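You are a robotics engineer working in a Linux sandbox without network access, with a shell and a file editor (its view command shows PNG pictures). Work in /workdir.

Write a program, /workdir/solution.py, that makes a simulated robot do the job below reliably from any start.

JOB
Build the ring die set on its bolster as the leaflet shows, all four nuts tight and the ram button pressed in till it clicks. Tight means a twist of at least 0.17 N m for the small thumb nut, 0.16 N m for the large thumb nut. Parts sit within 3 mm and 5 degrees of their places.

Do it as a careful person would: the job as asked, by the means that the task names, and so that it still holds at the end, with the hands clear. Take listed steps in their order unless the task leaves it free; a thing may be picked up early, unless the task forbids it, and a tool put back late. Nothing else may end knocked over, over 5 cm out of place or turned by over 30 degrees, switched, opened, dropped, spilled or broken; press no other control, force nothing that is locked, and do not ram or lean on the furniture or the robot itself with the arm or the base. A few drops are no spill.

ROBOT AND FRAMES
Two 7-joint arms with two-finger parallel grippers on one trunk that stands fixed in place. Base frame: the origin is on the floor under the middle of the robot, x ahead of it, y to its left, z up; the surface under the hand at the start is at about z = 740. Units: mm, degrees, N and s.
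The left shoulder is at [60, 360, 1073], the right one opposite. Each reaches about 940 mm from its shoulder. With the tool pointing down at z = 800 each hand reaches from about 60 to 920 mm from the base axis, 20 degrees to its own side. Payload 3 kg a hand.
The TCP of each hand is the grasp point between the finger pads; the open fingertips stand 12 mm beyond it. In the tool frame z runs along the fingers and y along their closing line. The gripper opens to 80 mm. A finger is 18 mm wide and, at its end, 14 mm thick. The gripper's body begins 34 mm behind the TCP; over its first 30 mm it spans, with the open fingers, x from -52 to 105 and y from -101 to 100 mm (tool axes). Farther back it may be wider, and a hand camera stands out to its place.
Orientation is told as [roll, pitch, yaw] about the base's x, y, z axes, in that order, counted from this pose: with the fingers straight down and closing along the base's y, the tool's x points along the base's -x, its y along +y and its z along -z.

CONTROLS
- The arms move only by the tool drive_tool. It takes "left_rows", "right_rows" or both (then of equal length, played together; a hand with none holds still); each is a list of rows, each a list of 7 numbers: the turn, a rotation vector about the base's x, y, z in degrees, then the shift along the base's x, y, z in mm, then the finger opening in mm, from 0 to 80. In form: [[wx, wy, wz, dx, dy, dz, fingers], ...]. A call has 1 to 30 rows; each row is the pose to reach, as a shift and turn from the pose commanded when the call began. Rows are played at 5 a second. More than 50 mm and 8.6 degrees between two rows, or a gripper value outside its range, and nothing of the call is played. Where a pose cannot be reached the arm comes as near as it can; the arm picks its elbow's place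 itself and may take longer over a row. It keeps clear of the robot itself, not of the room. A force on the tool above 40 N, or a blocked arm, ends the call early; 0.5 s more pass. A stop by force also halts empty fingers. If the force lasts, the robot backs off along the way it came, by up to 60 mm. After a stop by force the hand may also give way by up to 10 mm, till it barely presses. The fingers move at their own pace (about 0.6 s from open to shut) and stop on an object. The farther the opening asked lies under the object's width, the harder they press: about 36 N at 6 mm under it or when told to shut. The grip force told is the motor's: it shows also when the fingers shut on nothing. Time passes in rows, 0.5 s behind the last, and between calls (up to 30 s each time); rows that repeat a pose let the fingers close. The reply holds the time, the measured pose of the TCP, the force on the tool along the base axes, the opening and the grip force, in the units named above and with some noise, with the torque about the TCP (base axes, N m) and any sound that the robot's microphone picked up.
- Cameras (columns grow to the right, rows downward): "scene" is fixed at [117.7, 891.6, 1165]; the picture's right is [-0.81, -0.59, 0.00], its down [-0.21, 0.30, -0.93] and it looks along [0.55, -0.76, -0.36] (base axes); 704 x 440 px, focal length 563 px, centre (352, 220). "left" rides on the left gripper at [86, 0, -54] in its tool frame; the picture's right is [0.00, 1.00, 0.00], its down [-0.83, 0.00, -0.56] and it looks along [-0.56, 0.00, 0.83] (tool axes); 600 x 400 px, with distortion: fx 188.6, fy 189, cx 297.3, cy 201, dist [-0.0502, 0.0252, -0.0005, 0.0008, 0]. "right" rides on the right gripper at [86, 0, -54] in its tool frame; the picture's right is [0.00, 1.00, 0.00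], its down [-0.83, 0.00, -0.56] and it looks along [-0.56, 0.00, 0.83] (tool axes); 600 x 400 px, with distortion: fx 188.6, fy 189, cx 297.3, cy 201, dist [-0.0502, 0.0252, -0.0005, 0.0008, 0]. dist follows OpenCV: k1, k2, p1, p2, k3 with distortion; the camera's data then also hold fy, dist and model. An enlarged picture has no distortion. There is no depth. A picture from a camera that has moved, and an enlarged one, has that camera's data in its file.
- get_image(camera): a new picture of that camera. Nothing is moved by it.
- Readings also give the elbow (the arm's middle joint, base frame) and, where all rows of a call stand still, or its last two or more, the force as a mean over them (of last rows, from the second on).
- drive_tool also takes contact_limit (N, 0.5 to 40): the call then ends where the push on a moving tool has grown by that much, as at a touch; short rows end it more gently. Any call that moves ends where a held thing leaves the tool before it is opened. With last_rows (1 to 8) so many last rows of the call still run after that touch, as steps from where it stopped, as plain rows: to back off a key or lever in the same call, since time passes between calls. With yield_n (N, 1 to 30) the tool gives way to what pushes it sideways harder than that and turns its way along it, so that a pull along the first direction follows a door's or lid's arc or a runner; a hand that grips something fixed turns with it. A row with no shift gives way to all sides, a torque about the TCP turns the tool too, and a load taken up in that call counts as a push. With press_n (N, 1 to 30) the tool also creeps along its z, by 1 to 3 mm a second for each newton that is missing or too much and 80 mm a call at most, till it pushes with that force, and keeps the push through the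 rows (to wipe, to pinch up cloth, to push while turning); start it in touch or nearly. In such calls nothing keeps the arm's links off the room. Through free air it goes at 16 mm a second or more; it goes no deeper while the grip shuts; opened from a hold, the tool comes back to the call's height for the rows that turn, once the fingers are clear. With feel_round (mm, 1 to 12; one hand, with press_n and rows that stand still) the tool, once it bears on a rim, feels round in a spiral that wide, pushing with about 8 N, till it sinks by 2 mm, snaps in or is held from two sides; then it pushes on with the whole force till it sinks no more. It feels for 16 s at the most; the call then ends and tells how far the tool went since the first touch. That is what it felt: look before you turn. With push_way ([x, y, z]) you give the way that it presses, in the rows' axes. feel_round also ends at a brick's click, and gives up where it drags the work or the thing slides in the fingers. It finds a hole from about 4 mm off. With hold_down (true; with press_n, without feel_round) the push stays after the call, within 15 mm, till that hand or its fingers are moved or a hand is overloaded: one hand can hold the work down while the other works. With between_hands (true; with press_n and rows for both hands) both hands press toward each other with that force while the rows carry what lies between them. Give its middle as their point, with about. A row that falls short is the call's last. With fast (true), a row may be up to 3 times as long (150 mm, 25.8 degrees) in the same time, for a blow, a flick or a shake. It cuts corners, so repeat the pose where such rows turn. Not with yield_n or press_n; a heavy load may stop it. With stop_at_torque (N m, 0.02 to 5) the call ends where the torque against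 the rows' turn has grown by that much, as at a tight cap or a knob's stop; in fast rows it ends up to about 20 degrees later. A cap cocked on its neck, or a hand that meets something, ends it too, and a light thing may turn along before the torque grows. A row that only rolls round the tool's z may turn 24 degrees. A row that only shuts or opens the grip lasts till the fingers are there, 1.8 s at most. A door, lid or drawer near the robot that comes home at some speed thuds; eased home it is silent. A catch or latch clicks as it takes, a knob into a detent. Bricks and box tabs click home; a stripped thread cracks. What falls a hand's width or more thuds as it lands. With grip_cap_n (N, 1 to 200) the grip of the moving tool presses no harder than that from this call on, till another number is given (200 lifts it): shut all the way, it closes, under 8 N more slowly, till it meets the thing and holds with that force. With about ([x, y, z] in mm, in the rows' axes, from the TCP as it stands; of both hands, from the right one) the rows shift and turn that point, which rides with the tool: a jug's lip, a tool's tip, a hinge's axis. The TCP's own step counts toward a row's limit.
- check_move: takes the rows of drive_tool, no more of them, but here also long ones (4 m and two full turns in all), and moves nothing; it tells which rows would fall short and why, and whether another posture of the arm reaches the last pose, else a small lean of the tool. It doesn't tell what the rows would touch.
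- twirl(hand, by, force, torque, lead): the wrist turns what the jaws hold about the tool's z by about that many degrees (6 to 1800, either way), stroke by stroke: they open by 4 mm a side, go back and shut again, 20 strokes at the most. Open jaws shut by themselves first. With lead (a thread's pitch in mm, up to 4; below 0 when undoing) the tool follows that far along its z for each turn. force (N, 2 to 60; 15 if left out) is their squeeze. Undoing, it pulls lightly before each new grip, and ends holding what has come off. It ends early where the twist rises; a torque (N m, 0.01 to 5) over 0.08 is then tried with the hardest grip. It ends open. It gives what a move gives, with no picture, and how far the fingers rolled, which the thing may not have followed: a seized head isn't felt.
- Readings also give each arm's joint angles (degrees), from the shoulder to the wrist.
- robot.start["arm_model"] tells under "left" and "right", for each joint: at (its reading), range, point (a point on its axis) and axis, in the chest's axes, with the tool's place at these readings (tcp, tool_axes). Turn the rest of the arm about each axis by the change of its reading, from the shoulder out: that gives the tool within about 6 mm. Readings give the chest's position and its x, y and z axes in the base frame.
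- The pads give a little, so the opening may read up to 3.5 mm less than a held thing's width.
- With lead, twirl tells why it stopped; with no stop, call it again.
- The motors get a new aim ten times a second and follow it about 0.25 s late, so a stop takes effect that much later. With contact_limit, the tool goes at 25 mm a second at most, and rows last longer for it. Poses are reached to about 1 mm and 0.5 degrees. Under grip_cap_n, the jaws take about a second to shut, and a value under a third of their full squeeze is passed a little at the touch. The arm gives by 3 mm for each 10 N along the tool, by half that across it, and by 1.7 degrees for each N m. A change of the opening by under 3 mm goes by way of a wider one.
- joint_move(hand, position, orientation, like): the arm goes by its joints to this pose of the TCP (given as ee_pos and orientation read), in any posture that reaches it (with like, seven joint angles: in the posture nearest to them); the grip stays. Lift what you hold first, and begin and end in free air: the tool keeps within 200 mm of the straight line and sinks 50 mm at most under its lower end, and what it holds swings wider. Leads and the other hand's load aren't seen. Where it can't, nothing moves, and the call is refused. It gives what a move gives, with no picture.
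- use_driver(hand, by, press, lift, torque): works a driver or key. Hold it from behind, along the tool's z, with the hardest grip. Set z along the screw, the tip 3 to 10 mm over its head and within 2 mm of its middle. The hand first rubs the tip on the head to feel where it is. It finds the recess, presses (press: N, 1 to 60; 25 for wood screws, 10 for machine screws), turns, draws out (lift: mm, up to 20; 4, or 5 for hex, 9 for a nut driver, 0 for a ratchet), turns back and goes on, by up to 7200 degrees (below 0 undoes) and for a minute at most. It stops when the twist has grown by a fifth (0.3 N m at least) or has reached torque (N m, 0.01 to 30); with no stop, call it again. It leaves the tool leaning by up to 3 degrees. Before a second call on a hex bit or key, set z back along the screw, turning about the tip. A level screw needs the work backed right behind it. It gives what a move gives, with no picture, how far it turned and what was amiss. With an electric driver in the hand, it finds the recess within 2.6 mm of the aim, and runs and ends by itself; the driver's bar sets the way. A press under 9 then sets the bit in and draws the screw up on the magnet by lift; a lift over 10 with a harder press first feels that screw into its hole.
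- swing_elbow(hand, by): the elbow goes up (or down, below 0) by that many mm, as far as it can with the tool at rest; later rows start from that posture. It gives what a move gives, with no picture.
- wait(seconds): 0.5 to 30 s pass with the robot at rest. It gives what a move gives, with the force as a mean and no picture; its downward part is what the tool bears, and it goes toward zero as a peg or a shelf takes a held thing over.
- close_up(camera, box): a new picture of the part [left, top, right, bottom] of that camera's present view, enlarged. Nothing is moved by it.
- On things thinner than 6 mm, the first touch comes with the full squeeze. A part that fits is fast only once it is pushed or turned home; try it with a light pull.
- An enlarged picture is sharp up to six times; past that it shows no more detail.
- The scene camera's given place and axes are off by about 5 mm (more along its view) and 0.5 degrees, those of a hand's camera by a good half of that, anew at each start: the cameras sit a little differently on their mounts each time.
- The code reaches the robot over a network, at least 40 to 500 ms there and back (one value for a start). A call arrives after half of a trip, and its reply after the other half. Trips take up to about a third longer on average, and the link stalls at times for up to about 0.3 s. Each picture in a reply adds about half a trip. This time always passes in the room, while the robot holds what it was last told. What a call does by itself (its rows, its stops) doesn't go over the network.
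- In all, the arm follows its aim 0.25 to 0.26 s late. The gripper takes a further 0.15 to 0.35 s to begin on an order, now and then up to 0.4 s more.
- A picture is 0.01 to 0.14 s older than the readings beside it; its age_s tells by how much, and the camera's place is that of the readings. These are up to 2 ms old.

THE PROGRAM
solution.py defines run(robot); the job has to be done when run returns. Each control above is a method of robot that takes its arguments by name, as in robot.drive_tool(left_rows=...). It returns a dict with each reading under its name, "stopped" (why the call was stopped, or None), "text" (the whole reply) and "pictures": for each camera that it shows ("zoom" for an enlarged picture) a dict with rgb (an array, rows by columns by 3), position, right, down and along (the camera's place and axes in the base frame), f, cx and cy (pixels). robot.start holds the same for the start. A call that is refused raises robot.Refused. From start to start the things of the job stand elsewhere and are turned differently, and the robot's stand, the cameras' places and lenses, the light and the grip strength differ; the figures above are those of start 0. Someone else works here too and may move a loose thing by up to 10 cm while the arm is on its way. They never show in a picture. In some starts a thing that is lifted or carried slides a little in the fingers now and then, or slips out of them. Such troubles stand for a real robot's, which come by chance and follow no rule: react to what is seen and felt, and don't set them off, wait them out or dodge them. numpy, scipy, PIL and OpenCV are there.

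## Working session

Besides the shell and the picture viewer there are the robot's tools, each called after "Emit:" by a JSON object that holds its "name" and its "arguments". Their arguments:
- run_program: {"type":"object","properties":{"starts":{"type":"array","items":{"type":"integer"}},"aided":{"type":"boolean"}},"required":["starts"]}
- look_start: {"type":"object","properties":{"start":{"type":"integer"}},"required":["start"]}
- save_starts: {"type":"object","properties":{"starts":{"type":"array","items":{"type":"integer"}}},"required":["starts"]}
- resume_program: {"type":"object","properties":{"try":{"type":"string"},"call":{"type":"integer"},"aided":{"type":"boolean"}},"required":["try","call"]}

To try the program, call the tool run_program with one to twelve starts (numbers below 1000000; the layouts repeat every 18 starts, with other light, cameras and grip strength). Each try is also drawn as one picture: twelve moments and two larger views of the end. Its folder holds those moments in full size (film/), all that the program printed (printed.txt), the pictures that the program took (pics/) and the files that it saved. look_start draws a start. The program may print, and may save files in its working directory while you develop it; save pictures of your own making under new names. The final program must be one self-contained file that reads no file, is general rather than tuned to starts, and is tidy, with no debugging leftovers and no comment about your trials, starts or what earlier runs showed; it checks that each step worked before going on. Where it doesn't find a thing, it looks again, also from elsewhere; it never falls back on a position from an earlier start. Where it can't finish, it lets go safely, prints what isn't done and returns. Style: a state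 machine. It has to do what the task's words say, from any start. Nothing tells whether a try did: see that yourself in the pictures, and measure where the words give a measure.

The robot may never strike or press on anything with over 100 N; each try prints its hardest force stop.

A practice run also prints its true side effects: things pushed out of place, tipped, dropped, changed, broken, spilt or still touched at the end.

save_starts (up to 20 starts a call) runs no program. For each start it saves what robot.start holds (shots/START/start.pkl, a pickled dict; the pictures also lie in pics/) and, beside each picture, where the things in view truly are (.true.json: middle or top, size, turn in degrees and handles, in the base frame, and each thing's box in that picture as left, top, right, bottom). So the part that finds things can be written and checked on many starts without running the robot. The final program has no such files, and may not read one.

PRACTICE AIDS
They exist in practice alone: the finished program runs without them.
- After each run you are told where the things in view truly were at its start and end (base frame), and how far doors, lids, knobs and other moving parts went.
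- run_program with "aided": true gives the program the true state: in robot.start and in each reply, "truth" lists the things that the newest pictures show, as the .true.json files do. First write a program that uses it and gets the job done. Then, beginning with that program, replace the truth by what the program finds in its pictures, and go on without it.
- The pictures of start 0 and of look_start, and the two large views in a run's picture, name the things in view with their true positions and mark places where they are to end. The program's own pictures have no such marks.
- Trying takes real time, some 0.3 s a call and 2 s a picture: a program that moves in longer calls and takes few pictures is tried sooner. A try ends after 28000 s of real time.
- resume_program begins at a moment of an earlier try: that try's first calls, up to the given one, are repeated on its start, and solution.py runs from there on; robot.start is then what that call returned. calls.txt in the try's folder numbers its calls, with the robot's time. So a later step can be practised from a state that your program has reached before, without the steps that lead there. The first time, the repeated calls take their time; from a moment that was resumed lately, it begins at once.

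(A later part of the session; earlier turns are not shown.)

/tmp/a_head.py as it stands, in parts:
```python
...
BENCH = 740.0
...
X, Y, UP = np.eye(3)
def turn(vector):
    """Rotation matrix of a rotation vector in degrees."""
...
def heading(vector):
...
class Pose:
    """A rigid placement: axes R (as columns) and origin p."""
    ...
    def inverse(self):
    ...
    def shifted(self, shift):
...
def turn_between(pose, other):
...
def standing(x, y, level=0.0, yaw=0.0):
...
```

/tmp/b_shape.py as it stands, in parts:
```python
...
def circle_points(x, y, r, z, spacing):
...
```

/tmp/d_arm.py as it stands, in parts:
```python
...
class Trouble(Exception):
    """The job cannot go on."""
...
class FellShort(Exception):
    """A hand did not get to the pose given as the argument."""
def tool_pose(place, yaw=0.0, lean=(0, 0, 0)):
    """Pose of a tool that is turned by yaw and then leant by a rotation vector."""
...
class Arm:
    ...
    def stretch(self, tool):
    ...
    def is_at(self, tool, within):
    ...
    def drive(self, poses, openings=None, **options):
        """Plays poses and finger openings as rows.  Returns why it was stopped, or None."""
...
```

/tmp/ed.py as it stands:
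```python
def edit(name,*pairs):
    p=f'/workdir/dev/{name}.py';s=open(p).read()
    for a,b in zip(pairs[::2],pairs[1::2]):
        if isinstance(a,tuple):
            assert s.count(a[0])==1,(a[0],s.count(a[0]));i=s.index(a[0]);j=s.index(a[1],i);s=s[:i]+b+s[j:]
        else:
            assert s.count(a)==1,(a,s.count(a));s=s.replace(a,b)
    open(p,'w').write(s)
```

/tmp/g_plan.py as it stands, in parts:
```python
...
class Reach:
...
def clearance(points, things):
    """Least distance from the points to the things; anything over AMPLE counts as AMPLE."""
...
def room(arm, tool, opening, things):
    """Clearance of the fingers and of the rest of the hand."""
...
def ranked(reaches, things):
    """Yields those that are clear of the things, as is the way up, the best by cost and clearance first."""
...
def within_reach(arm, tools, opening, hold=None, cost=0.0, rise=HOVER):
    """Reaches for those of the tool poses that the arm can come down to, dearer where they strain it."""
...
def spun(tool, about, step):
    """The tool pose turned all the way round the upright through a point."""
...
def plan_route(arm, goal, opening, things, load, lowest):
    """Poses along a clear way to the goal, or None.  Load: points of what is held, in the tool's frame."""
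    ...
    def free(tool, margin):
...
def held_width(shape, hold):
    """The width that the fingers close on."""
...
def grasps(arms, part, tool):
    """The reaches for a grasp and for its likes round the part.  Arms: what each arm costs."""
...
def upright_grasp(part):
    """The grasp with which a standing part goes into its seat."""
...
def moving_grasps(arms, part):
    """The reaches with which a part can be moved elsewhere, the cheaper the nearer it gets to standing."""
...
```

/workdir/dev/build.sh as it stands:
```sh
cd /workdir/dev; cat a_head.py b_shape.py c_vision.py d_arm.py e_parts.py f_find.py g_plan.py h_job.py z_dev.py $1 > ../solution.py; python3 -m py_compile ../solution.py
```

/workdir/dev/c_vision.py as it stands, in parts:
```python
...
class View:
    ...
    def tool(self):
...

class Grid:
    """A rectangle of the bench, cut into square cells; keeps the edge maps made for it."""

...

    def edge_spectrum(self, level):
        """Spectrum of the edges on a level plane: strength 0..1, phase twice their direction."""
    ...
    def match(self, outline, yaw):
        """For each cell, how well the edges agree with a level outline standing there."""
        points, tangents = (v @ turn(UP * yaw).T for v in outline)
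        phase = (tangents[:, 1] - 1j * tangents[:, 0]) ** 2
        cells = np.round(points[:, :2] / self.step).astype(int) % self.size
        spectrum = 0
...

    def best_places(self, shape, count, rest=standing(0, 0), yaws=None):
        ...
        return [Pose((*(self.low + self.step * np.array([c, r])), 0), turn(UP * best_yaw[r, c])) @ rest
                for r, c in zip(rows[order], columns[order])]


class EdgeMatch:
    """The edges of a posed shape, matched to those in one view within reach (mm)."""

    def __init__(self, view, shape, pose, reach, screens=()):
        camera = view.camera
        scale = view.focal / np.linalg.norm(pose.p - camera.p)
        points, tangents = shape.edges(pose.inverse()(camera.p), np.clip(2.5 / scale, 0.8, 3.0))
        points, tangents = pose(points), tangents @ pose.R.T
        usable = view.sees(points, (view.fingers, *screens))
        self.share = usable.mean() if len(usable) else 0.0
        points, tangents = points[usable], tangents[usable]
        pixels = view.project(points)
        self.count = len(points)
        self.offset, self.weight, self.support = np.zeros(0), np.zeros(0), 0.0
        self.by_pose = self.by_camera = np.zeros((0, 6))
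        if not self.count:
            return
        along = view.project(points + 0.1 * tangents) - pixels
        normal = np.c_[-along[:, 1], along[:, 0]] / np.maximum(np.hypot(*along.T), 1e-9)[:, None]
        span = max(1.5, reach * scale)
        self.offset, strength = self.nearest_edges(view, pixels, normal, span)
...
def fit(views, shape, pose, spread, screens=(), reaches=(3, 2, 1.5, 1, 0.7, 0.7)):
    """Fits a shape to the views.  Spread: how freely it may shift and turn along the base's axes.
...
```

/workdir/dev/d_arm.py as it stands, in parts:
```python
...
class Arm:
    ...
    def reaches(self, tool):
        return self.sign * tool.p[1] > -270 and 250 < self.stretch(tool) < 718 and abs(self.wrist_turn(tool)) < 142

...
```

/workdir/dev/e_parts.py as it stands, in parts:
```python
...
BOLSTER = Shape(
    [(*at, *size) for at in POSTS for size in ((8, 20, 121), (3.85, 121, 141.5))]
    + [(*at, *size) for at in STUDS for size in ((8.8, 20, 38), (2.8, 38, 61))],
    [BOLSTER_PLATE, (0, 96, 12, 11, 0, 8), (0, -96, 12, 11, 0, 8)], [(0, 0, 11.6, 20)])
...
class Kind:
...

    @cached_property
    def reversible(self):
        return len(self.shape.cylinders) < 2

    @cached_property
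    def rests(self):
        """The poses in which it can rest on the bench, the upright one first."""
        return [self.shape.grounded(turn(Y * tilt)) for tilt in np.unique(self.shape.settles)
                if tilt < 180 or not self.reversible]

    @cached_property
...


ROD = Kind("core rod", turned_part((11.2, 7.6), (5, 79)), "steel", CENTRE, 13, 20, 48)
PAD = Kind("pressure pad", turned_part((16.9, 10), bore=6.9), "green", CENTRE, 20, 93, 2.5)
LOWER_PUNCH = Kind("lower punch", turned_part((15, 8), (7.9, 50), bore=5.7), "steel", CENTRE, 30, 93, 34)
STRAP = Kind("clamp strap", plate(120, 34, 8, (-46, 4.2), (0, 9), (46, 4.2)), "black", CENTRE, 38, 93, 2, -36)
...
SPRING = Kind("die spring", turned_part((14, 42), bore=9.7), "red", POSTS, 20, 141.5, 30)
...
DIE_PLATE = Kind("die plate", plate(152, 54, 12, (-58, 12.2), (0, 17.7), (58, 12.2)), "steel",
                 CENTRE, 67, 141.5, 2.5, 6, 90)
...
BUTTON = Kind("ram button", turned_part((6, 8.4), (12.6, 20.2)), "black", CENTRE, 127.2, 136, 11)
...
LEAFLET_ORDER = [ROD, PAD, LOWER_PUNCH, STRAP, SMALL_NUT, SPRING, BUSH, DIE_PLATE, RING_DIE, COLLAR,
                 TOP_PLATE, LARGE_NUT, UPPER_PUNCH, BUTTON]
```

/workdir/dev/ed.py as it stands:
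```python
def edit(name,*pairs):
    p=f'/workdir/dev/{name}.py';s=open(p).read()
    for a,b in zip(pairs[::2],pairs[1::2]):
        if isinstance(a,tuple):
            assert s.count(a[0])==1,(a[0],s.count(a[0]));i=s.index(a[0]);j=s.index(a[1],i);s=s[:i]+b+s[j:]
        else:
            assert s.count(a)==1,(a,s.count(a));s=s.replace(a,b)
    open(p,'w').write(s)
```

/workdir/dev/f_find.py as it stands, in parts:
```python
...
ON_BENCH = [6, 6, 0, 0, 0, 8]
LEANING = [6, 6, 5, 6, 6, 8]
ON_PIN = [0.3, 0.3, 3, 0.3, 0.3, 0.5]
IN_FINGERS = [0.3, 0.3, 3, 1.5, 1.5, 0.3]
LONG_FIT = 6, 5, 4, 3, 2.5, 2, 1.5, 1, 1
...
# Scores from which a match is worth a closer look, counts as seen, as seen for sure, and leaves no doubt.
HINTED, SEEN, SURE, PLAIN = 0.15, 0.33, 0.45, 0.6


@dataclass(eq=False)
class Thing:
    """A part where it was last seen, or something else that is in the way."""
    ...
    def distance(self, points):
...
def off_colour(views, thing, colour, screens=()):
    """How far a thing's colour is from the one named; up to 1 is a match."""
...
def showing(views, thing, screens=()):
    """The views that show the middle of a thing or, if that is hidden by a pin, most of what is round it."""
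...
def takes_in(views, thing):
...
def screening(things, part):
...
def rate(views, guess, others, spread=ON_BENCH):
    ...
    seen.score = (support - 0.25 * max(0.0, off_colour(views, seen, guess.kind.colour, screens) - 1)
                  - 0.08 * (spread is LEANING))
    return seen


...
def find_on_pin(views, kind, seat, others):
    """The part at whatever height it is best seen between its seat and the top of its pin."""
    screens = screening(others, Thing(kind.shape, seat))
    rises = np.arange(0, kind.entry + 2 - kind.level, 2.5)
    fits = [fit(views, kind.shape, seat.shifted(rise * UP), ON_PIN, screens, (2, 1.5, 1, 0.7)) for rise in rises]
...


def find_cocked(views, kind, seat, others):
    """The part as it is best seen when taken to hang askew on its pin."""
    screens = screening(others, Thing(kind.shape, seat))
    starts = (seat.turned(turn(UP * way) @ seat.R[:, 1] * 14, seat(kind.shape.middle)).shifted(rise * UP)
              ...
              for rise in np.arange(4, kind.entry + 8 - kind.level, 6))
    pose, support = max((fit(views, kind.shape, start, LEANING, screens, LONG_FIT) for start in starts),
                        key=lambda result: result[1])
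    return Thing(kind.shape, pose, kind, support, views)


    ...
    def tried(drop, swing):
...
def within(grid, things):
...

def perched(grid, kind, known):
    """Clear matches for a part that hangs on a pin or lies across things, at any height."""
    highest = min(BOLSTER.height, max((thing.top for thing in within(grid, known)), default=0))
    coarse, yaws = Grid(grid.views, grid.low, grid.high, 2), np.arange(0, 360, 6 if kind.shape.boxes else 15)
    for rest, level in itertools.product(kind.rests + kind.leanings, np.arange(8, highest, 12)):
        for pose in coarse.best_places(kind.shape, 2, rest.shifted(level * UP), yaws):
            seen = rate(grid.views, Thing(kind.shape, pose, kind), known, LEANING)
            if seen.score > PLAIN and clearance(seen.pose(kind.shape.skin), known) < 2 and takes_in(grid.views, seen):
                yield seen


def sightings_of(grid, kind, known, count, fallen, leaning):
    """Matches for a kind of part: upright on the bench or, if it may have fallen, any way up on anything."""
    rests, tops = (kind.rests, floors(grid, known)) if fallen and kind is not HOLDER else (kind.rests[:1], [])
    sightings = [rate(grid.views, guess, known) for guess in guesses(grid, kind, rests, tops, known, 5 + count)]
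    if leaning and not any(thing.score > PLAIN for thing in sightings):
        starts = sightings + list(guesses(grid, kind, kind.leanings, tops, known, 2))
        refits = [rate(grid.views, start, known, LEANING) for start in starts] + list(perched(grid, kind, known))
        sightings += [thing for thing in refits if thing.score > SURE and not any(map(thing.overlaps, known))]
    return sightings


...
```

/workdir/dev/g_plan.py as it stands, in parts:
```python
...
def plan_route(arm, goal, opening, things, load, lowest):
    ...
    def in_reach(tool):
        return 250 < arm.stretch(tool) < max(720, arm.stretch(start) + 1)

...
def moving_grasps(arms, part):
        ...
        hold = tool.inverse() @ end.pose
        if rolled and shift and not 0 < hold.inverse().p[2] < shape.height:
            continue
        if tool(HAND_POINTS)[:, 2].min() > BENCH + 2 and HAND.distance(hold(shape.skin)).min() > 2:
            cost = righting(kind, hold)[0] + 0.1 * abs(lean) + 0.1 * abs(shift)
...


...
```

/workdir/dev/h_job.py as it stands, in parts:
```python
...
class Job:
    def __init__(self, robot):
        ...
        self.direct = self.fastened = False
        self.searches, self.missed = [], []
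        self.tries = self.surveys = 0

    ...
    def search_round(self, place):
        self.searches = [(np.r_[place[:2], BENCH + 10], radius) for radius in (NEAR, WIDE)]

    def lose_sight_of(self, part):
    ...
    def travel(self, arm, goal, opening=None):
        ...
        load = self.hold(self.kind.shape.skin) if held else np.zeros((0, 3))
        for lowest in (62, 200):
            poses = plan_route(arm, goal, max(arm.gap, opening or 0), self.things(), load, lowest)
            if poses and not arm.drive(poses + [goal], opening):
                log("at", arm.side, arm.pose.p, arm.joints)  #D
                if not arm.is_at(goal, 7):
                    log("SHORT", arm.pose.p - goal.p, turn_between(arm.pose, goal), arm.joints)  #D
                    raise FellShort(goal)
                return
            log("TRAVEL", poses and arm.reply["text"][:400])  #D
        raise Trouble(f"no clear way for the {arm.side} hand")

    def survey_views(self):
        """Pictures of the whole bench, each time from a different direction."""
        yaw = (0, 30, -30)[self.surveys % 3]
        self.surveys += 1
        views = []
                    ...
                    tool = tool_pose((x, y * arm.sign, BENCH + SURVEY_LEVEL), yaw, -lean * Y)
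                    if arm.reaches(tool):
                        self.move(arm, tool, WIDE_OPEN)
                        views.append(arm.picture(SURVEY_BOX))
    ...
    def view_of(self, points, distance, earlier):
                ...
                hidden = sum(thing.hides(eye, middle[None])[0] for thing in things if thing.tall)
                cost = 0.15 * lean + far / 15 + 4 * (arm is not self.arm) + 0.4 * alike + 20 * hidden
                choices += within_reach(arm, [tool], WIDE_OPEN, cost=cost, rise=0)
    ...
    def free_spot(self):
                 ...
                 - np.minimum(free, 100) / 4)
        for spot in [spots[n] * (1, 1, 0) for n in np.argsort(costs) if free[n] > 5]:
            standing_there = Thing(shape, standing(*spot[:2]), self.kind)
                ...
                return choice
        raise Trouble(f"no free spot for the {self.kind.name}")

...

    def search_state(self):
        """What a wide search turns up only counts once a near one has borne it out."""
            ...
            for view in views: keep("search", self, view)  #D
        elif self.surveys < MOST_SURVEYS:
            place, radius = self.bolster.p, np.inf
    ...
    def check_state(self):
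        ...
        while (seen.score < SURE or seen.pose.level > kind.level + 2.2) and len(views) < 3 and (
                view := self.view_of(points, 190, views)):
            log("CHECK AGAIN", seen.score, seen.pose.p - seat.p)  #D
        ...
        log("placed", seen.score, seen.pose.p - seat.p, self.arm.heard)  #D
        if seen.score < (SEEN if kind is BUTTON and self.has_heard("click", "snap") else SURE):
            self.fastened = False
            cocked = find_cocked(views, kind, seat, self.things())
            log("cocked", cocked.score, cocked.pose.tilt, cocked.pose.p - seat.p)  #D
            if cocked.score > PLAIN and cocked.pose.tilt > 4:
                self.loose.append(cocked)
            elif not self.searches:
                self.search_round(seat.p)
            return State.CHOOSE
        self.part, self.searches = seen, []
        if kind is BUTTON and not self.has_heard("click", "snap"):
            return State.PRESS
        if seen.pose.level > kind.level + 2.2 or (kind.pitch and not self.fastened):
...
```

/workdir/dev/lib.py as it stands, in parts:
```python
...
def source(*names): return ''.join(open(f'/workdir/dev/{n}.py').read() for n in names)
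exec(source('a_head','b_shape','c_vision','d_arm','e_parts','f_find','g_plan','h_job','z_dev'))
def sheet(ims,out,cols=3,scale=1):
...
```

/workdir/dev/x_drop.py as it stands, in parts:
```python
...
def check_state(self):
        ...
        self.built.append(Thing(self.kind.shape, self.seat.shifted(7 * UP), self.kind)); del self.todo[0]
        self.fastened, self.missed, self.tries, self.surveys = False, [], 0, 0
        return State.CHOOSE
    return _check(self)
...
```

```bash
cd /workdir/dev; cat > /tmp/e.py <<'E'
from ed import edit
edit('c_vision','''                for r, c in zip(rows[order], columns[order])]
''','''                for r, c in zip(rows[order], columns[order])]

    def best_perches(self, shape, attitudes, highest, things):
        """The likeliest poses of a shape at any height, in any of the attitudes and outside the things."""
        def spectrum(points, values):
            stamp = np.zeros(edges.shape, np.complex64)
            np.add.at(stamp, tuple((np.round(points[:, ::-1] / self.step).astype(int) % edges.shape).T), values)
            return np.conj(fft.fftn(stamp)) / len(points)

        levels = self.step * np.arange(fft.next_fast_len(int((highest + 40) / self.step)))
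        edges = fft.fft([self.edge_spectrum(level) for level in levels], axis=0)
        places = np.r_[self.low, BENCH] + self.step * np.indices(edges.shape).reshape(3, -1).T[:, ::-1]
        taken = np.zeros(len(places), np.float32) + np.any([thing.distance(places) < -1 for thing in things], 0)
        taken, found = fft.fftn(taken.reshape(edges.shape)), []
        for axes in attitudes:
            points, tangents = shape.edges(1e5 * axes[2], self.step / 2)
            points, tangents = (points - shape.middle) @ axes.T, tangents @ axes.T
            flat = np.abs(tangents[:, 2]) < 0.7
            score = fft.ifftn(edges * spectrum(points[flat], edge_phase(tangents[flat]))
                              - 2 * taken * spectrum((shape.core - shape.middle) @ axes.T, 1)).real[levels < highest]
            found.append((score.max(), Pose(places[score.argmax()] - axes @ shape.middle, axes)))
        return [pose for _, pose in sorted(found, key=lambda entry: -entry[0])]
''','''        phase = (tangents[:, 1] - 1j * tangents[:, 0]) ** 2
''','''        phase = edge_phase(tangents)
''','''class Grid:
''','''def edge_phase(tangents):
    return (tangents[:, 1] - 1j * tangents[:, 0]) ** 2


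class Grid:
''')
edit('e_parts',('    @cached_property\n    def leanings','\n\nROD = Kind'),'''    @cached_property
    def attitudes(self):
        """The ways in which it may be turned when it leans on something or hangs on a pin."""
        if self.shape.boxes:
            ways = itertools.product(range(0, 180, 6), range(-40, 41, 10), (0, -20, 20, -40, 40, -70, 70))
        else:
            ways = ((yaw, tilt, 0) for tilt in range(0, 91 if self.reversible else 181, 15)
                    for yaw in np.linspace(0, 360, 1 + int(23 * np.sin(np.radians(tilt))), endpoint=False))
        return Rotation.from_euler("ZYX", list(ways), degrees=True).as_matrix()
''')
edit('f_find',('def perched(','def sightings_of('),'''def perched(grid, kind, known):
    """Guesses for a part that leans on something, hangs on a pin or lies across things."""
    near = within(grid, known)
    highest = min(BOLSTER.height, max((thing.top for thing in near), default=0) + 10)
    coarse = Grid(grid.views, grid.low, grid.high, 3 if kind.shape.boxes else 2)
    poses = coarse.best_perches(kind.shape, kind.attitudes, highest, near) if near else []
    return itertools.islice((thing for thing in (Thing(kind.shape, pose, kind) for pose in poses)
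                             if takes_in(grid.views, thing)), 30)


def could_rest(part, views, known):
    """Whether a leaning match is seen from two sides and touches one of the known things, but is not inside it."""
    return (len(showing(views, part, screening(known, part))) > 1 and not any(map(part.overlaps, known))
            and clearance(part.pose(part.shape.skin), known) < 3)


''','''        starts = sightings + list(guesses(grid, kind, kind.leanings, tops, known, 2))
        refits = [rate(grid.views, start, known, LEANING) for start in starts] + list(perched(grid, kind, known))
        sightings += [thing for thing in refits if thing.score > SURE and not any(map(thing.overlaps, known))]
''','''        refits = [rate(grid.views, start, known, LEANING) for start in (*sightings, *perched(grid, kind, known))]
        sightings += [thing for thing in refits if thing.score > SURE and could_rest(thing, grid.views, known)]
''')
edit('g_plan','''        return 250 < arm.stretch(tool) < max(720, arm.stretch(start) + 1)''','''        return min(250, arm.stretch(start) - 40) < arm.stretch(tool) < max(720, arm.stretch(start) + 1)''',
'''        if rolled and shift and not 0 < hold.inverse().p[2] < shape.height:
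            continue
''','''        x, y, z = hold.inverse().p
        if rolled and shift and not (0 < z < shape.height and np.hypot(x, y) < 10):
            continue
''')
edit('d_arm','250 < self.stretch(tool) < 718','275 < self.stretch(tool) < 718')
E
./r /tmp/e.py; cat > /tmp/a.py <<'E'
from kv import *
S=pickle.load(open('/tmp/set.pkl','rb'))
for n in map(int,sys.argv[1:]):
    c=S[n];V=[KV(d) for d in c['ds']];kind=V[0].kind;known=scene(V[0]);t0=time.time();place=c['place']
    F=find_parts(Grid(V,place-95,place+95,.8),Counter([kind]),known,True,True)
    print(n,kind.name,c['tilt'],*[f'-> off {np.linalg.norm(t.pose(UP*kind.shape.height/2)-c["true"]):.0f} t{t.pose.tilt:.0f} {t.score:.2f};' for t in F],round(time.time()-t0),'s')
E
./r /tmp/a.py 1 2 5 8 10 13 15 20 30 > /tmp/o1 2>&1 & ./r /tmp/a.py 21 22 25 26 28 29 31 34 > /tmp/o2 2>&1; wait; cat /tmp/o1 /tmp/o2
cat > /tmp/b.py <<'E'
from t6 import *
job,R=setup(5);a=job.left
v=pickle.load(open('/workdir/runs/027_start221/kept.pkl','rb'));print([(d['tag'],d['line']) for d in v[-4:]])
E
grep -A1 "^at left \[416.3" ../runs/027_start221/log.txt; tail -12 ../runs/027_start221/calls.txt | cut -c1-250
```

```text
1 clamp strap 14 -> off 83 t60 0.51; 36 s
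2 die spring 90 16 s
5 stop collar 0 -> off 1 t0 0.80; 4 s
8 ring die 16 27 s
10 clamp strap 10 -> off 1 t10 0.83; 39 s
13 clamp strap 90 37 s
15 die plate 173 40 s
20 upper punch 74 21 s
30 upper punch 0 -> off 1 t0 0.49; 27 s
21 clamp strap 149 -> off 1 t33 0.60; 33 s
22 guide bush 110 -> off 0 t107 0.40; 18 s
25 die spring 90 -> off 0 t90 0.45; 10 s
26 die spring 90 15 s
28 die plate 29 -> off 1 t29 0.72; 37 s
29 clamp strap 103 -> off 1 t77 0.76; 35 s
31 die plate 38 38 s
34 ram button 42 -> off 2 t0 0.50; 23 s
at left [416.3 105.1 881.3] [140.2 63.5 -75.6 153.5 139.1 28.0 -67.7]
TRAVEL None
312 773.2 s drive_tool
313 773.4 s close_up
314 779.8 s drive_tool
315 781.1 s drive_tool
316 781.3 s close_up
317 811.7 s check_move
318 815.1 s drive_tool
319 815.4 s close_up
320 816.7 s check_move
321 823.1 s drive_tool
322 825.9 s drive_tool
323 830.0 s drive_tool
```

```bash
cd /workdir/dev; cat > /tmp/a.py <<'E'
from kv import *
S=pickle.load(open('/tmp/set.pkl','rb'))
for n in map(int,sys.argv[1:]):
    c=S[n];V=[KV(d) for d in c['ds']];kind=V[0].kind;known=scene(V[0]);t0=time.time();place=c['place'];grid=Grid(V,place-95,place+95,.8)
    G=list(perched(grid,kind,known)) if n!=2 else list(guesses(grid,kind,kind.rests,floors(grid,known),known,6))
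    R=sorted([(rate(V,g,known,LEANING if n!=2 else ON_BENCH),i) for i,g in enumerate(G)],key=lambda r:-r[0].score)
    for t,i in R[:3]: print(n,i,kind.name,f'off {np.linalg.norm(t.pose(UP*kind.shape.height/2)-c["true"]):.0f} t{t.pose.tilt:.0f} {t.score:.2f}',len(showing(V,t,screening(known,t))),any(map(t.overlaps,known)),round(clearance(t.pose(t.shape.skin),known),1),off_colour(V,t,kind.colour,screening(known,t)),off_colour(V,t,kind.colour))
E
./r /tmp/a.py 2 15 > /tmp/o1 2>&1 & ./r /tmp/a.py 31 > /tmp/o2 2>&1; wait; cat /tmp/o1 /tmp/o2
```

```text
2 9 die spring off 7 t90 0.20 2 False 25.0 0.9351326534158845 0.9351326534158845
2 10 die spring off 112 t90 0.00 0 False 12.3 3.278654993545835 2.561418413045582
2 7 die spring off 21 t90 -0.02 2 False 25.0 1.6270486060846174 1.6270486060846174
15 8 die plate off 1 t7 0.83 2 False 25.0 0.659585646012043 0.5438051823641856
15 6 die plate off 1 t7 0.83 2 False 25.0 0.6581930603437347 0.541937099851962
15 3 die plate off 1 t7 0.83 2 False 25.0 0.6589243807828721 0.5429890956850412
31 23 die plate off 72 t53 0.14 2 False -2.1 1.49836940887082 1.6967877729479273
31 2 die plate off 83 t66 0.02 2 False 17.4 1.579807308023035 1.8719405484874077
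31 16 die plate off 80 t71 0.02 2 False 24.4 1.5310209957413432 1.8077653474213138
```

```bash
cd /workdir/dev; cat > /tmp/e.py <<'E'
from ed import edit
edit('f_find',('    poses = coarse.best_perches','def sightings_of('),'''    tried = []
    for pose in coarse.best_perches(kind.shape, kind.attitudes, highest, near) if near else ():
        guess = Thing(kind.shape, pose, kind)
        if sum(np.linalg.norm(guess.middle - other.middle) < 20 for other in tried) < 3 and takes_in(grid.views, guess):
            tried.append(guess)
        if len(tried) == 40:
            break
    return tried


def could_rest(part, views, known):
    """Whether a leaning match is seen from two sides and touches the bench or a known thing, but is not inside it."""
    skin = part.pose(part.shape.skin)
    return (len(showing(views, part, screening(known, part))) > 1 and not any(map(part.overlaps, known))
            and min(clearance(skin, known), skin[:, 2].min() - BENCH) < 3)


''','''                  - 0.08 * (spread is LEANING))
''','''                  - 0.08 * (spread is LEANING) + COILS * (guess.kind is SPRING and guess.lying))
''','''HINTED, SEEN, SURE, PLAIN = 0.15, 0.33, 0.45, 0.6
''','''HINTED, SEEN, SURE, PLAIN = 0.15, 0.33, 0.45, 0.6
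COILS = 0.12    # score that a lying spring loses by having no smooth outline
''')
edit('c_vision','''            found.append((score.max(), Pose(''','''            found.append((score.max() * axes[2, 2] ** (0.3 * bool(shape.boxes)), Pose(''')
E
./r /tmp/e.py; sed -i 's/score.max() \* axes\[2, 2\] \*\* (0.3 \* bool(shape.boxes))/score.max()/' c_vision.py; cat > /tmp/a.py <<'E'
from kv import *
S=pickle.load(open('/tmp/set.pkl','rb'))
for n in map(int,sys.argv[1:]):
    c=S[n];V=[KV(d) for d in c['ds']];kind=V[0].kind;known=scene(V[0]);t0=time.time();place=c['place']
    F=find_parts(Grid(V,place-95,place+95,.8),Counter([kind]),known,True,True)
    print(n,kind.name,c['tilt'],*[f'-> off {np.linalg.norm(t.pose(UP*kind.shape.height/2)-c["true"]):.0f} t{t.pose.tilt:.0f} {t.score:.2f};' for t in F],round(time.time()-t0),'s')
E
./r /tmp/a.py 2 15 31 20 13 > /tmp/o1 2>&1 & ./r /tmp/a.py 21 26 28 29 34 1 > /tmp/o2 2>&1; wait; cat /tmp/o1 /tmp/o2
```

```text
2 die spring 90 16 s
15 die plate 173 -> off 1 t7 0.83; 46 s
31 die plate 38 52 s
20 upper punch 74 35 s
13 clamp strap 90 50 s
21 clamp strap 149 -> off 1 t33 0.60; 33 s
26 die spring 90 16 s
28 die plate 29 -> off 1 t29 0.72; 49 s
29 clamp strap 103 -> off 4 t67 0.52; 45 s
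34 ram button 42 -> off 2 t0 0.50; 33 s
1 clamp strap 14 48 s
```

```bash
cd /workdir/dev; cat > /tmp/e.py <<'E'
from ed import edit
edit('c_vision','''    return (tangents[:, 1] - 1j * tangents[:, 0]) ** 2
''','''    return np.exp(2j * np.arctan2(-tangents[:, 0], tangents[:, 1]))
''')
E
./r /tmp/e.py; ./r /tmp/a.py 31 29 > /tmp/o1 2>&1 &
cat > /tmp/b.py <<'E'
from kv import *
S=pickle.load(open('/tmp/set.pkl','rb'));ims=[]
for n in (2,26,25):
    c=S[n];V=[KV(d) for d in c['ds']];kind=V[0].kind;known=scene(V[0]);place=c['place'];grid=Grid(V,place-95,place+95,.8)
    R=sorted([rate(V,g,known) for g in guesses(grid,kind,kind.rests,floors(grid,known),known,6)],key=lambda r:-r.score)
    t=R[0];print(n,t.score,t.middle,c['true'],place)
    T=max((rate(V,Thing(kind.shape,Pose((*c['true'][:2],0),turn(UP*y))@kind.rests[1],kind),known) for y in range(0,180,10)),key=lambda t:t.score);print(T.score,T.middle,takes_in(V,T),any(map(T.overlaps,known)))
    ims+=[draw(v,[(t.shape,t.pose)]) for v in V]
sheet(ims,'/workdir/pics/m.png',2)
E
./r /tmp/b.py; wait; cat /tmp/o1
```

```text
2 0.35881892152574024 [554.18 -64.34 754.  ] [548. -63. 754.] [602.9 -12.7]
0.8181743953011787 [547.1  -62.74 754.  ] True False
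26 0.04424245181368425 [ 483.09 -184.95  761.  ] [ 475. -190.  754.] [ 547.5 -133.9]
0.6116814370193945 [ 474.78 -190.84  754.  ] True True
25 0.5612109553813934 [ 780.8  -174.24  754.  ] [ 781. -174.  754.] [ 781.4 -173.7]
0.5938221913576126 [ 780.86 -174.08  754.  ] True False
31 die plate 38 -> off 1 t38 0.72; 44 s
29 clamp strap 103 -> off 1 t77 0.76; 45 s
```

View /workdir/pics/m.png

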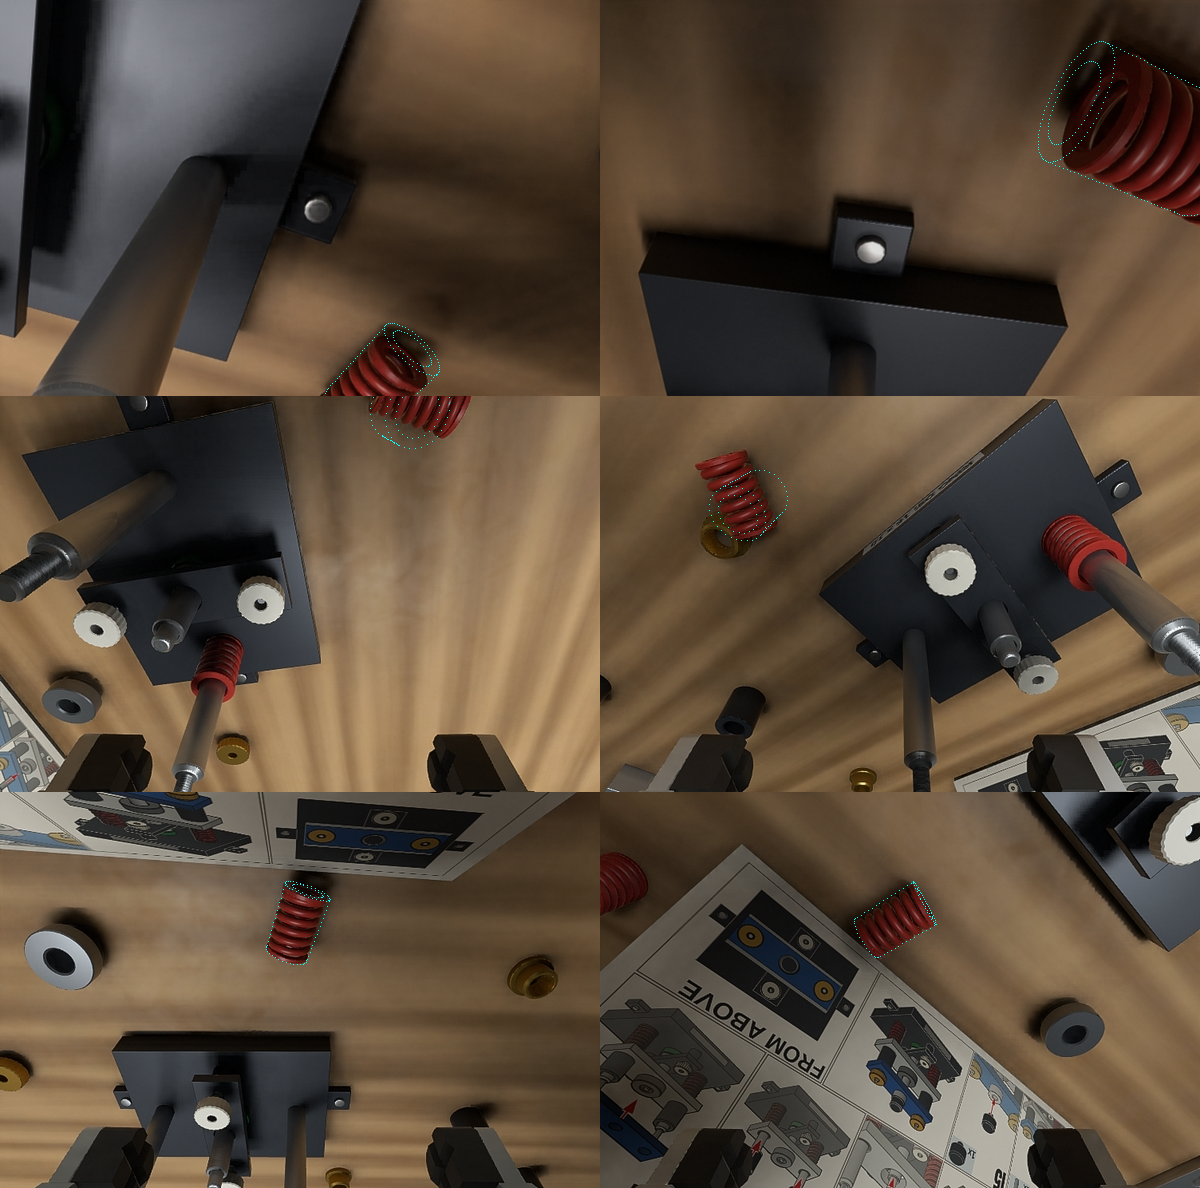

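```bash
cd /workdir/dev; cat > /tmp/e.py <<'E'
from ed import edit
edit('f_find',' + COILS * (guess.kind is SPRING and guess.lying)','','''COILS = 0.12    # score that a lying spring loses by having no smooth outline
''','',('def find_cocked(','    screens = screening(others, Thing(kind.shape, seat))\n    starts'),'''def find_cocked(views, kind, seat, others):
    """The part as it is best seen when taken to sit off centre or to hang askew on its pin."""
''','''    pose, support = max((fit(views, kind.shape, start, LEANING, screens, LONG_FIT) for start in starts),
                        key=lambda result: result[1])
''','''    pose, support = max((fit(views, kind.shape, start, LEANING, screens, LONG_FIT) for start in (seat, *starts)),
                        key=lambda result: result[1])
''')
edit('h_job','''        self.searches, self.missed = [], []
''','''        self.searches, self.search_views, self.missed = [], [], []
''','''        self.searches = [(np.r_[place[:2], BENCH + 10], radius) for radius in (NEAR, WIDE)]
''','''        """Plans searches near a place, farther round it, near it again and on the bolster, if that is close by."""
        place = np.r_[place[:2], BENCH + 10]
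        corners = self.bolster(list(itertools.product((-50, 50), (-60, 60), [10])))
        self.searches = [(place, NEAR), (place, WIDE), (place, NEAR)]
        self.searches += [(corner, NEAR) for corner in corners if np.linalg.norm(corner - place) < WIDE]
''',('''        for lowest in (62, 200):''','''    def survey_views'''),'''        for lowest in (62, 200):
            poses = plan_route(arm, goal, max(arm.gap, opening or 0), self.things(), load, lowest)
            if not poses: log("NO ROUTE", arm.side, arm.aim.p, goal.p)  #D
            if not poses:
                raise FellShort(goal)
            if not arm.drive(poses + [goal], opening):
                log("at", arm.side, arm.pose.p, arm.joints)  #D
                if not arm.is_at(goal, 7):
                    log("SHORT", arm.pose.p - goal.p, turn_between(arm.pose, goal), arm.joints)  #D
                    raise FellShort(goal)
                return
            log("TRAVEL", arm.reply["text"][:400])  #D
        raise Trouble(f"something is in the way of the {arm.side} hand")

''',('''    def search_state(self):''','''        elif self.surveys < MOST_SURVEYS:'''),'''    def search_grid(self, place, radius):
        """Pictures round a place, from directions not used for it before, laid out as a grid."""
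        rim, views, top = circle_points(*place[:2], radius, place[2], 20)[0], [], 0
        if radius == NEAR:
            tops = [thing.top for thing in self.things() if thing.shape.boxes and thing.distance(rim).min() < 90]
            top = min(130, max(tops, default=0) + 20)
        for _ in range(2 if radius == NEAR else 3):
            earlier = self.search_views[-6:] * (radius == NEAR) + 2 * views
            views += filter(None, [self.view_of(np.vstack([rim, rim + UP * top]), 90 + 1.2 * radius + top / 3, earlier)])
        self.search_views += views * (radius == NEAR)
        for view in views: keep("search", self, view)  #D
        return Grid(views, place[:2] - radius - 30, place[:2] + radius + 30, 0.8 if radius == NEAR else 1.4)

    def search_state(self):
        """What a wide search turns up only counts once a near one has borne it out."""
        if self.searches:
            place, radius = self.searches[0]
            grid = self.search_grid(place, radius)
            del self.searches[0]
            if not grid.views:
                return State.CHOOSE
''',('''        if seen.score < (SEEN if kind is BUTTON''','''        self.part, self.searches = seen, []'''),'''        if seen.score < (SEEN if kind is BUTTON and self.has_heard("click", "snap") else SURE):
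            seen = find_cocked(views, kind, seat, self.things())
            log("cocked", seen.score, seen.pose.tilt, seen.pose.p - seat.p)  #D
            if seen.score < SURE + 0.05 or seen.pose.tilt > 4 or np.linalg.norm((seen.pose.p - seat.p)[:2]) > 3:
                self.fastened = False
                if seen.score > PLAIN:
                    self.loose.append(seen)
                elif not self.searches:
                    self.search_round(seat.p)
                return State.CHOOSE
            seen.pose = seat.shifted(seen.middle - seat(kind.shape.middle))
''','''        self.fastened, self.missed, self.tries, self.surveys = False, [], 0, 0
''','''        self.fastened, self.missed, self.search_views, self.tries, self.surveys = False, [], [], 0, 0
''','''0.4 * alike + 20 * hidden''','''0.2 * alike + 20 * hidden''','view := self.view_of(points, 190, views)','view := self.view_of(points, 190, 2 * views)')
E
./r /tmp/e.py; sh build.sh; cat > /tmp/a.py <<'E'
from kv import *
# all placement checks that were doubtful, replayed with the free fit
for run in sorted(os.listdir('/workdir/runs')):
    if run[:3] not in('022','027'): continue
    L=open(f'/workdir/runs/{run}/log.txt').read().split('\n');G={}
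    for d in pickle.load(open(f'/workdir/runs/{run}/kept.pkl','rb')):
        if d['tag']=='placed': G.setdefault(d['line'],[]).append(d)
    for line,ds in G.items():
        if .25<float(L[line].split()[1])<.52 or len(ds)>1 and float(L[line].split()[1])>.25: print(run,ds[0]['kind'],len(ds),L[line][:50],'|',L[line+1][:50] if L[line+1].startswith('cocked') else '')
E
./r /tmp/a.py
```

```text
027_start219 ring die 3 placed 0.41 [-0.35 -0.56 1.6]  | cocked 0.65 2.55 [-1.8 -1.1 -0.23]
027_start222 guide bush 3 placed 0.29 [0.02 -0.08 1.6]  | cocked 0.28 19.55 [-0.80 -2.2 0.91]
027_start222 ring die 1 placed 0.5 [0.09 -0.16 -0.24]  | 
027_start224 guide bush 3 placed 0.32 [0.07 0.05 -0.18]  | cocked 0.36 22.02 [0.46 -2.0 2.3]
027_start224 ring die 3 placed 0.38 [-0.55 -0.07 5.6]  | cocked 0.81 18.05 [1.9 -0.49 6.5]
027_start227 large thumb nut 3 placed 0.7 [-0.10 -0.05 7.7]  | 
027_start229 large thumb nut 3 placed 0.68 [0.17 -0.07 7.4]  | 
027_start232 large thumb nut 3 placed 0.7 [0.01 -0.06 7.7]  | 
```

```bash
cd /workdir/dev; cat > /tmp/a.py <<'E'
import os,re,collections,numpy as np
P=collections.defaultdict(list);H=collections.defaultdict(list)
for run in sorted(os.listdir('/workdir/runs')):
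    if run[:3] not in('022','027','019','026'): continue
    L=open(f'/workdir/runs/{run}/log.txt').read().split('\n');kind=None;drop=False
    for i,l in enumerate(L):
        if l.startswith('=='): kind=re.match(r'== (.*?) \[',l)[1];drop=False;tilt=float(re.search(r'tilt (\S+)',l)[1])
        if l.startswith('SLIP'): drop=True
        if l.startswith('placed') and not drop: P[kind].append(float(l.split()[1]))
        if l.startswith('hover') and tilt==0: H[kind].append(float(re.search(r'score (\S+)',l)[1]))
for k in P: print(f'{k:16}',len(P[k]),np.sort(P[k])[:5],np.median(P[k]),'| hover',np.sort(H[k])[:7],np.median(H[k]))
E
python3 /tmp/a.py; awk 'length>120{print FILENAME": "FNR": "length}' [a-h]_*.py | while read f n l; do sed -n "${n%:}p" ${f%:} | grep -v '#D$' | cut -c1-140; done
```

```text
core rod         35 [0.16 0.6  0.64 0.65 0.67] 0.76 | hover [0.5  0.5  0.57 0.59 0.6  0.6  0.61] 0.675
pressure pad     34 [0.75 0.75 0.77 0.8  0.85] 0.88 | hover [0.6  0.8  0.81 0.81 0.82 0.82 0.82] 0.84
lower punch      33 [0.59 0.6  0.62 0.65 0.65] 0.75 | hover [-0.1  -0.08  0.66  0.67  0.7   0.71  0.71] 0.77
clamp strap      32 [0.57 0.59 0.61 0.65 0.65] 0.73 | hover [0.03 0.17 0.78 0.8  0.8  0.8  0.8 ] 0.88
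small thumb nut  45 [0.61 0.64 0.66 0.66 0.66] 0.72 | hover [0.65 0.7  0.7  0.71 0.71 0.71 0.71] 0.78
die spring       56 [0.51 0.6  0.62 0.64 0.65] 0.8 | hover [-0.44  0.69  0.7   0.72  0.73  0.73  0.74] 0.8
guide bush       55 [0.6  0.63 0.63 0.64 0.67] 0.73 | hover [0.32 0.66 0.67 0.68 0.68 0.69 0.69] 0.74
die plate        24 [0.69 0.73 0.74 0.78 0.79] 0.865 | hover [0.79 0.79 0.79 0.8  0.8  0.81 0.81] 0.845
ring die         23 [0.41 0.5  0.57 0.57 0.59] 0.65 | hover [0.54 0.57 0.61 0.62 0.63 0.63 0.63] 0.73
stop collar      42 [0.52 0.62 0.63 0.63 0.65] 0.74 | hover [0.57 0.62 0.63 0.68 0.71 0.72 0.72] 0.81
top plate        21 [0.7  0.84 0.85 0.86 0.87] 0.89 | hover [0.85 0.87 0.87 0.88 0.88 0.89 0.89] 0.91
large thumb nut  34 [0.64 0.64 0.64 0.65 0.66] 0.69 | hover [-0.05  0.55  0.57  0.58  0.59  0.59  0.6 ] 0.655
upper punch      19 [0.63 0.68 0.7  0.71 0.71] 0.74 | hover [0.22 0.59 0.62 0.64 0.66 0.67 0.67] 0.72
ram button       164 [0.45 0.46 0.46 0.47 0.47] 0.745 | hover [0.74 0.74 0.75 0.76 0.76 0.76 0.77] 0.81
            fingers, body = np.minimum((fingers, body), room(reach.arm, reach.tool.shifted(rise * UP), reach.opening, things))
            views += filter(None, [self.view_of(np.vstack([rim, rim + UP * top]), 90 + 1.2 * radius + top / 3, earlier)])
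```

```bash
cd /workdir/dev; grep -c "^placed" ../runs/0{19,22,26,27}_*/log.txt | awk -F: '$2>30'; grep -l "^placed 0.16 " ../runs/0{19,22,26}_*/log.txt; cat > /tmp/a.py <<'E'
from kv import *
import lib
for run in sorted(os.listdir('/workdir/runs')):
    if run[:3] not in('022','027'): continue
    L=open(f'/workdir/runs/{run}/log.txt').read().split('\n');G={}
    for d in pickle.load(open(f'/workdir/runs/{run}/kept.pkl','rb')):
        if d['tag']=='placed': G.setdefault(d['line'],[]).append(d)
    for line,ds in G.items():
        s=float(L[line].split()[1])
        if .2<s<.62:
            V=[KV(d) for d in ds];lib.ON_PIN[:2]=.8,.8;t=find_on_pin(V,V[0].kind,V[0].seat,scene(V[0]));print(run[-3:],V[0].kind.name,len(V),s,'->',round(t.score,2),(t.pose.p-V[0].seat.p).round(1),end=' | ')
E
./r /tmp/a.py
```

```text
../runs/019_start180/log.txt:46
../runs/019_start181/log.txt:49
../runs/019_start183/log.txt:46
../runs/019_start186/log.txt:46
../runs/019_start191/log.txt:46
../runs/019_start185/log.txt
361 ring die 1 0.59 -> 0.92 [ 0.1  1.4 -0.4] | 362 ring die 1 0.59 -> 0.62 [ 0.4 -0.3  0.1] | 364 ring die 1 0.57 -> 0.6 [0.7 0.3 0.1] | 367 clamp strap 1 0.57 -> 0.67 [-0.4  0.9 -0.3] | 368 ring die 1 0.57 -> 0.61 [ 0.9 -0.2  0.5] | 216 ring die 1 0.6 -> 0.71 [-0.3 -0.7 -0.6] | 219 ring die 3 0.41 -> 0.49 [-0.7 -1.   1.2] | 222 lower punch 1 0.6 -> 0.6 [ 0.4 -0.5 -0.6] | 222 guide bush 3 0.29 -> 0.29 [ 0.  -0.1  0.8] | 222 ring die 1 0.5 -> 0.6 [-0.  -0.9 -0.7] | 224 guide bush 3 0.32 -> 0.33 [ 0.1  0.1 -0.2] | 224 ring die 3 0.38 -> 0.41 [-0.8 -0.1  5.5] | 229 ring die 1 0.59 -> 0.62 [ 0.5 -0.6 -0.5] | 229 stop collar 1 0.52 -> 0.63 [ 0.7 -0.5 -0.7] | 
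```

```bash
cd /workdir/dev; cat > /tmp/e.py <<'E'
from ed import edit
edit('f_find','ON_PIN = [0.3, 0.3, 3, 0.3, 0.3, 0.5]','ON_PIN = [0.8, 0.8, 3, 0.5, 0.5, 0.5]')
edit('g_plan','''            fingers, body = np.minimum((fingers, body), room(reach.arm, reach.tool.shifted(rise * UP), reach.opening, things))
''','''            here = room(reach.arm, reach.tool.shifted(rise * UP), reach.opening, things)
            fingers, body = np.minimum((fingers, body), here)
''')
edit('h_job','''        for _ in range(2 if radius == NEAR else 3):
            earlier''','''        points = np.vstack([rim, rim + UP * top])
        for _ in range(2 if radius == NEAR else 3):
            earlier''','self.view_of(np.vstack([rim, rim + UP * top]), 90','self.view_of(points, 90')
E
./r /tmp/e.py; sh build.sh; (FALL=1 ./r t6.py 2 17 > /tmp/o1 2>&1 &  ./r t6.py 10 14 6 > /tmp/o2 2>&1; wait); cat /tmp/o1 /tmp/o2 | cut -c1-900
```

```text
L 2 [clamp strap l direct False cost 1 lean 0 room 25,17] [spot [401. 174.] lean 0 tilt 0] arc 26 -9 38 [small thumb nut l direct False cost 56 lean 20 room 25,22] [spot [426. -54.] lean 49 tilt 111] [small thumb nut l direct False cost 10 lean 20 room 25,22] [spot [402. -27.] lean 53 tilt 17] arc 26 9 38 [die spring r direct False cost 12 lean 5 room 20,17] [spot [ 517. -319.] lean 60 tilt 25] [guide bush r direct False cost 2 lean 10 room 25,25] [spot [ 521. -366.] lean 10 tilt 0] [die plate l direct False cost 1 lean 5 room 25,25] [spot [421. 374.] lean 5 tilt 0] [die plate l direct False cost 0 lean 0 room 25,25] [spot [421. 374.] lean 0 tilt 0] [die plate l direct False cost 0 lean 0 room 25,25] [spot [421. 374.] lean 0 tilt 0] [die plate l direct False cost 0 lean 0 room 25,25] [spot [421. 374.] lean 0 tilt 0] [die plate l direct False cost 0 lean 0 room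 25,25] [spot [421. 374.] le
L 17 [core rod r direct False cost 15 lean 45 room 25,18] [spot [ 596. -321.] lean 45 tilt 0] [slide left 15 [  0. -15.   0.] ] [slide left 15 [  0. -15.   0.] ] [slide left 15 [  0. -15.   0.] ] [slide left 15 [  0. -15.   0.] ] [slide left 15 [ 0. 15.  0.] ] [slide left 15 [  0. -15.   0.] ] [slide left 15 [ 0. 15.  0.] ] [slide left 15 [  0. -15.   0.] ] [slide left 15 [ 0. 15.  0.] ] [slide left 15 [  0. -15.   0.] ] [slide left 15 [ 0. 15.  0.] ] [slide left 15 [  0. -15.   0.] ] [slide left 15 [ 0. 15.  0.] ] [slide left 15 [  0. -15.   0.] ] [slide left 15 [ 0. 15.  0.] ] [slide left 15 [  0. -15.   0.] ] [slide left 15 [ 0. 15.  0.] ] [slide left 15 [  0. -15.   0.] ] [slide left 15 [ 0. 15.  0.] ] [slide left 15 [  0. -15.   0.] ] [slide left 15 [ 0. 15.  0.] ] [slide left 15 [  0. -15.   0.] ] [slide left 15 [ 0. 15.  0.] ] [slide left 15 [  0. -15.   0.] ] [slide left 15 [ 0. 
L 10 [small thumb nut r direct False cost 0 lean 0 room 25,17] [spot [583. -13.] lean 0 tilt 0] arc 26 -9 38 arc 26 9 38 [die spring r direct False cost 2 lean 15 room 25,18] [spot [ 443. -213.] lean 15 tilt 0] arc 135 0 135 arc 135 0 135 | left 0 calls 339 t 924 cpu 79
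L 14 [core rod r direct False cost 2 lean 15 room 25,25] [spot [ 500. -180.] lean 15 tilt 0] arc 26 -9 38 arc 26 9 38 arc 135 0 135 arc 135 0 135 | left 0 calls 330 t 891 cpu 78
L 6 [slide right 35 [-60. -30.   0.] ] arc 26 9 38 arc 26 -9 38 arc 135 0 135 [large thumb nut l direct False cost 29 lean 30 room 25,5] [spot [598. 364.] lean 30 tilt 0] arc 135 0 135 | left 0 calls 333 t 906 cpu 83
```

```bash
cd /workdir/dev; cat > /tmp/a.py <<'E'
from t6 import *
job,R=setup(2);print(job.bolster.p)
K={q.name:q for q in LEAFLET_ORDER}
while job.kind is not DIE_PLATE:
    job.loose.remove(next(t for t in job.loose if t.kind is job.kind));job.built.append(Thing(job.kind.shape,job.seat,job.kind));del job.todo[0]
job.arm=job.left
print({a.side:c for a,c in job.placers().items()})
job.arm=job.right
print({a.side:c for a,c in job.placers().items()})
print([ (t.pose.p,heading(t.pose.R[:,0])) for t in job.loose if t.kind is DIE_PLATE])
for yaw in range(0,180,30):
    t=Thing(DIE_PLATE.shape,standing(421,374,yaw=yaw),DIE_PLATE)
    print(yaw,[(r.arm.side,round(r.cost,1),round(r.arm.stretch(r.tool)),round(r.arm.stretch(r.tool.shifted(60*UP)))) for r in ranked(grasps(job.placers(),t,upright_grasp(t)),job.things())])
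E
./r /tmp/a.py; cut -c1-3000 /tmp/o1 | sed 's/\(\[slide left 15 \[ *0. *-*15. *0.\] \] \)\+/[SLIDES] /g' | tail -1 | cut -c1-600
```

```text
[615.1  84.7 740. ]
{'left': np.float64(0.0), 'right': np.float64(2.0008337338863456)}
{'left': np.float64(1.9991662661136544), 'right': np.float64(0.0)}
[(array([416.7, 349.2, 740. ]), np.float64(158.07692882579894))]
0 []
30 []
60 []
90 []
120 []
150 []
L 17 [core rod r direct False cost 15 lean 45 room 25,18] [spot [ 596. -321.] lean 45 tilt 0] [SLIDES] !!! pressure pad ('TROUBLE', <State.LOCATE: 4>, Trouble('too many tries at the pressure pad')) | left 18 calls 236 t 454 cpu 105
```

```bash
cd /workdir/dev; cat > /tmp/e.py <<'E'
from ed import edit
edit('d_arm','275 < self.stretch(tool) < 718','250 < self.stretch(tool) < 718')
edit('h_job','''            if arm.reaches(tool):
                eye''','''            if arm.reaches(tool) and arm.stretch(tool) > 300:
                eye''',('''        for spot in [spots[n] * (1, 1, 0)''','''        raise Trouble(f"no free spot'''),'''
        def retakable(reach):
            pose = reach.tool @ self.hold
            there = Thing(shape, standing(*pose.p[:2], yaw=heading(pose.R[:, 0])), self.kind)
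            pick = next(ranked(grasps(placers, there, upright_grasp(there)), things), None)
            return pick and pick.cost < DETOUR

        opening = held_width(shape, self.hold) + 10
        for spot in [spots[n] * (1, 1, 0) for n in np.argsort(costs) if free[n] > 5]:
            reaches = within_reach(arm, spun(tool.shifted(spot), spot, 15), opening, self.hold)
            if choice := self.best((reach for reach in reaches if rest or retakable(reach)), tries=6):
                return choice
''')
E
./r /tmp/e.py; sh build.sh; cat > /tmp/a.py <<'E'
from t6 import *
job,R=setup(17);print(job.bolster.p)
t=next(t for t in job.loose if t.kind is PAD);print(t.pose.p)
rng=np.random.default_rng(17)
for t in job.loose:
    if t.shape.cylinders and t.kind is not BUTTON and rng.random()<.35:
        rest=t.kind.rests[rng.integers(1,len(t.kind.rests))];t.pose=Pose((*t.pose.p[:2],0),turn(UP*rng.uniform(0,360)))@rest
t=next(t for t in job.loose if t.kind is PAD);print(t.pose.p,t.pose.tilt,heading(t.pose.axis),clearance(t.pose(t.shape.skin),job.things(t)))
G=list(moving_grasps(job.arms,t));print(len(G),len(list(ranked(G,job.things(t)))))
print([(round(a.stretch(tool_pose(t.pose.p)))) for a in job.arms])
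E
./r /tmp/a.py
```

```text
[665.2  34.9 740. ]
[801.   80.8 740. ]
[801.2  75.8 756.9] 89.99999999999999 91.45472896535013 25.0
75 0
[714, 779]
```

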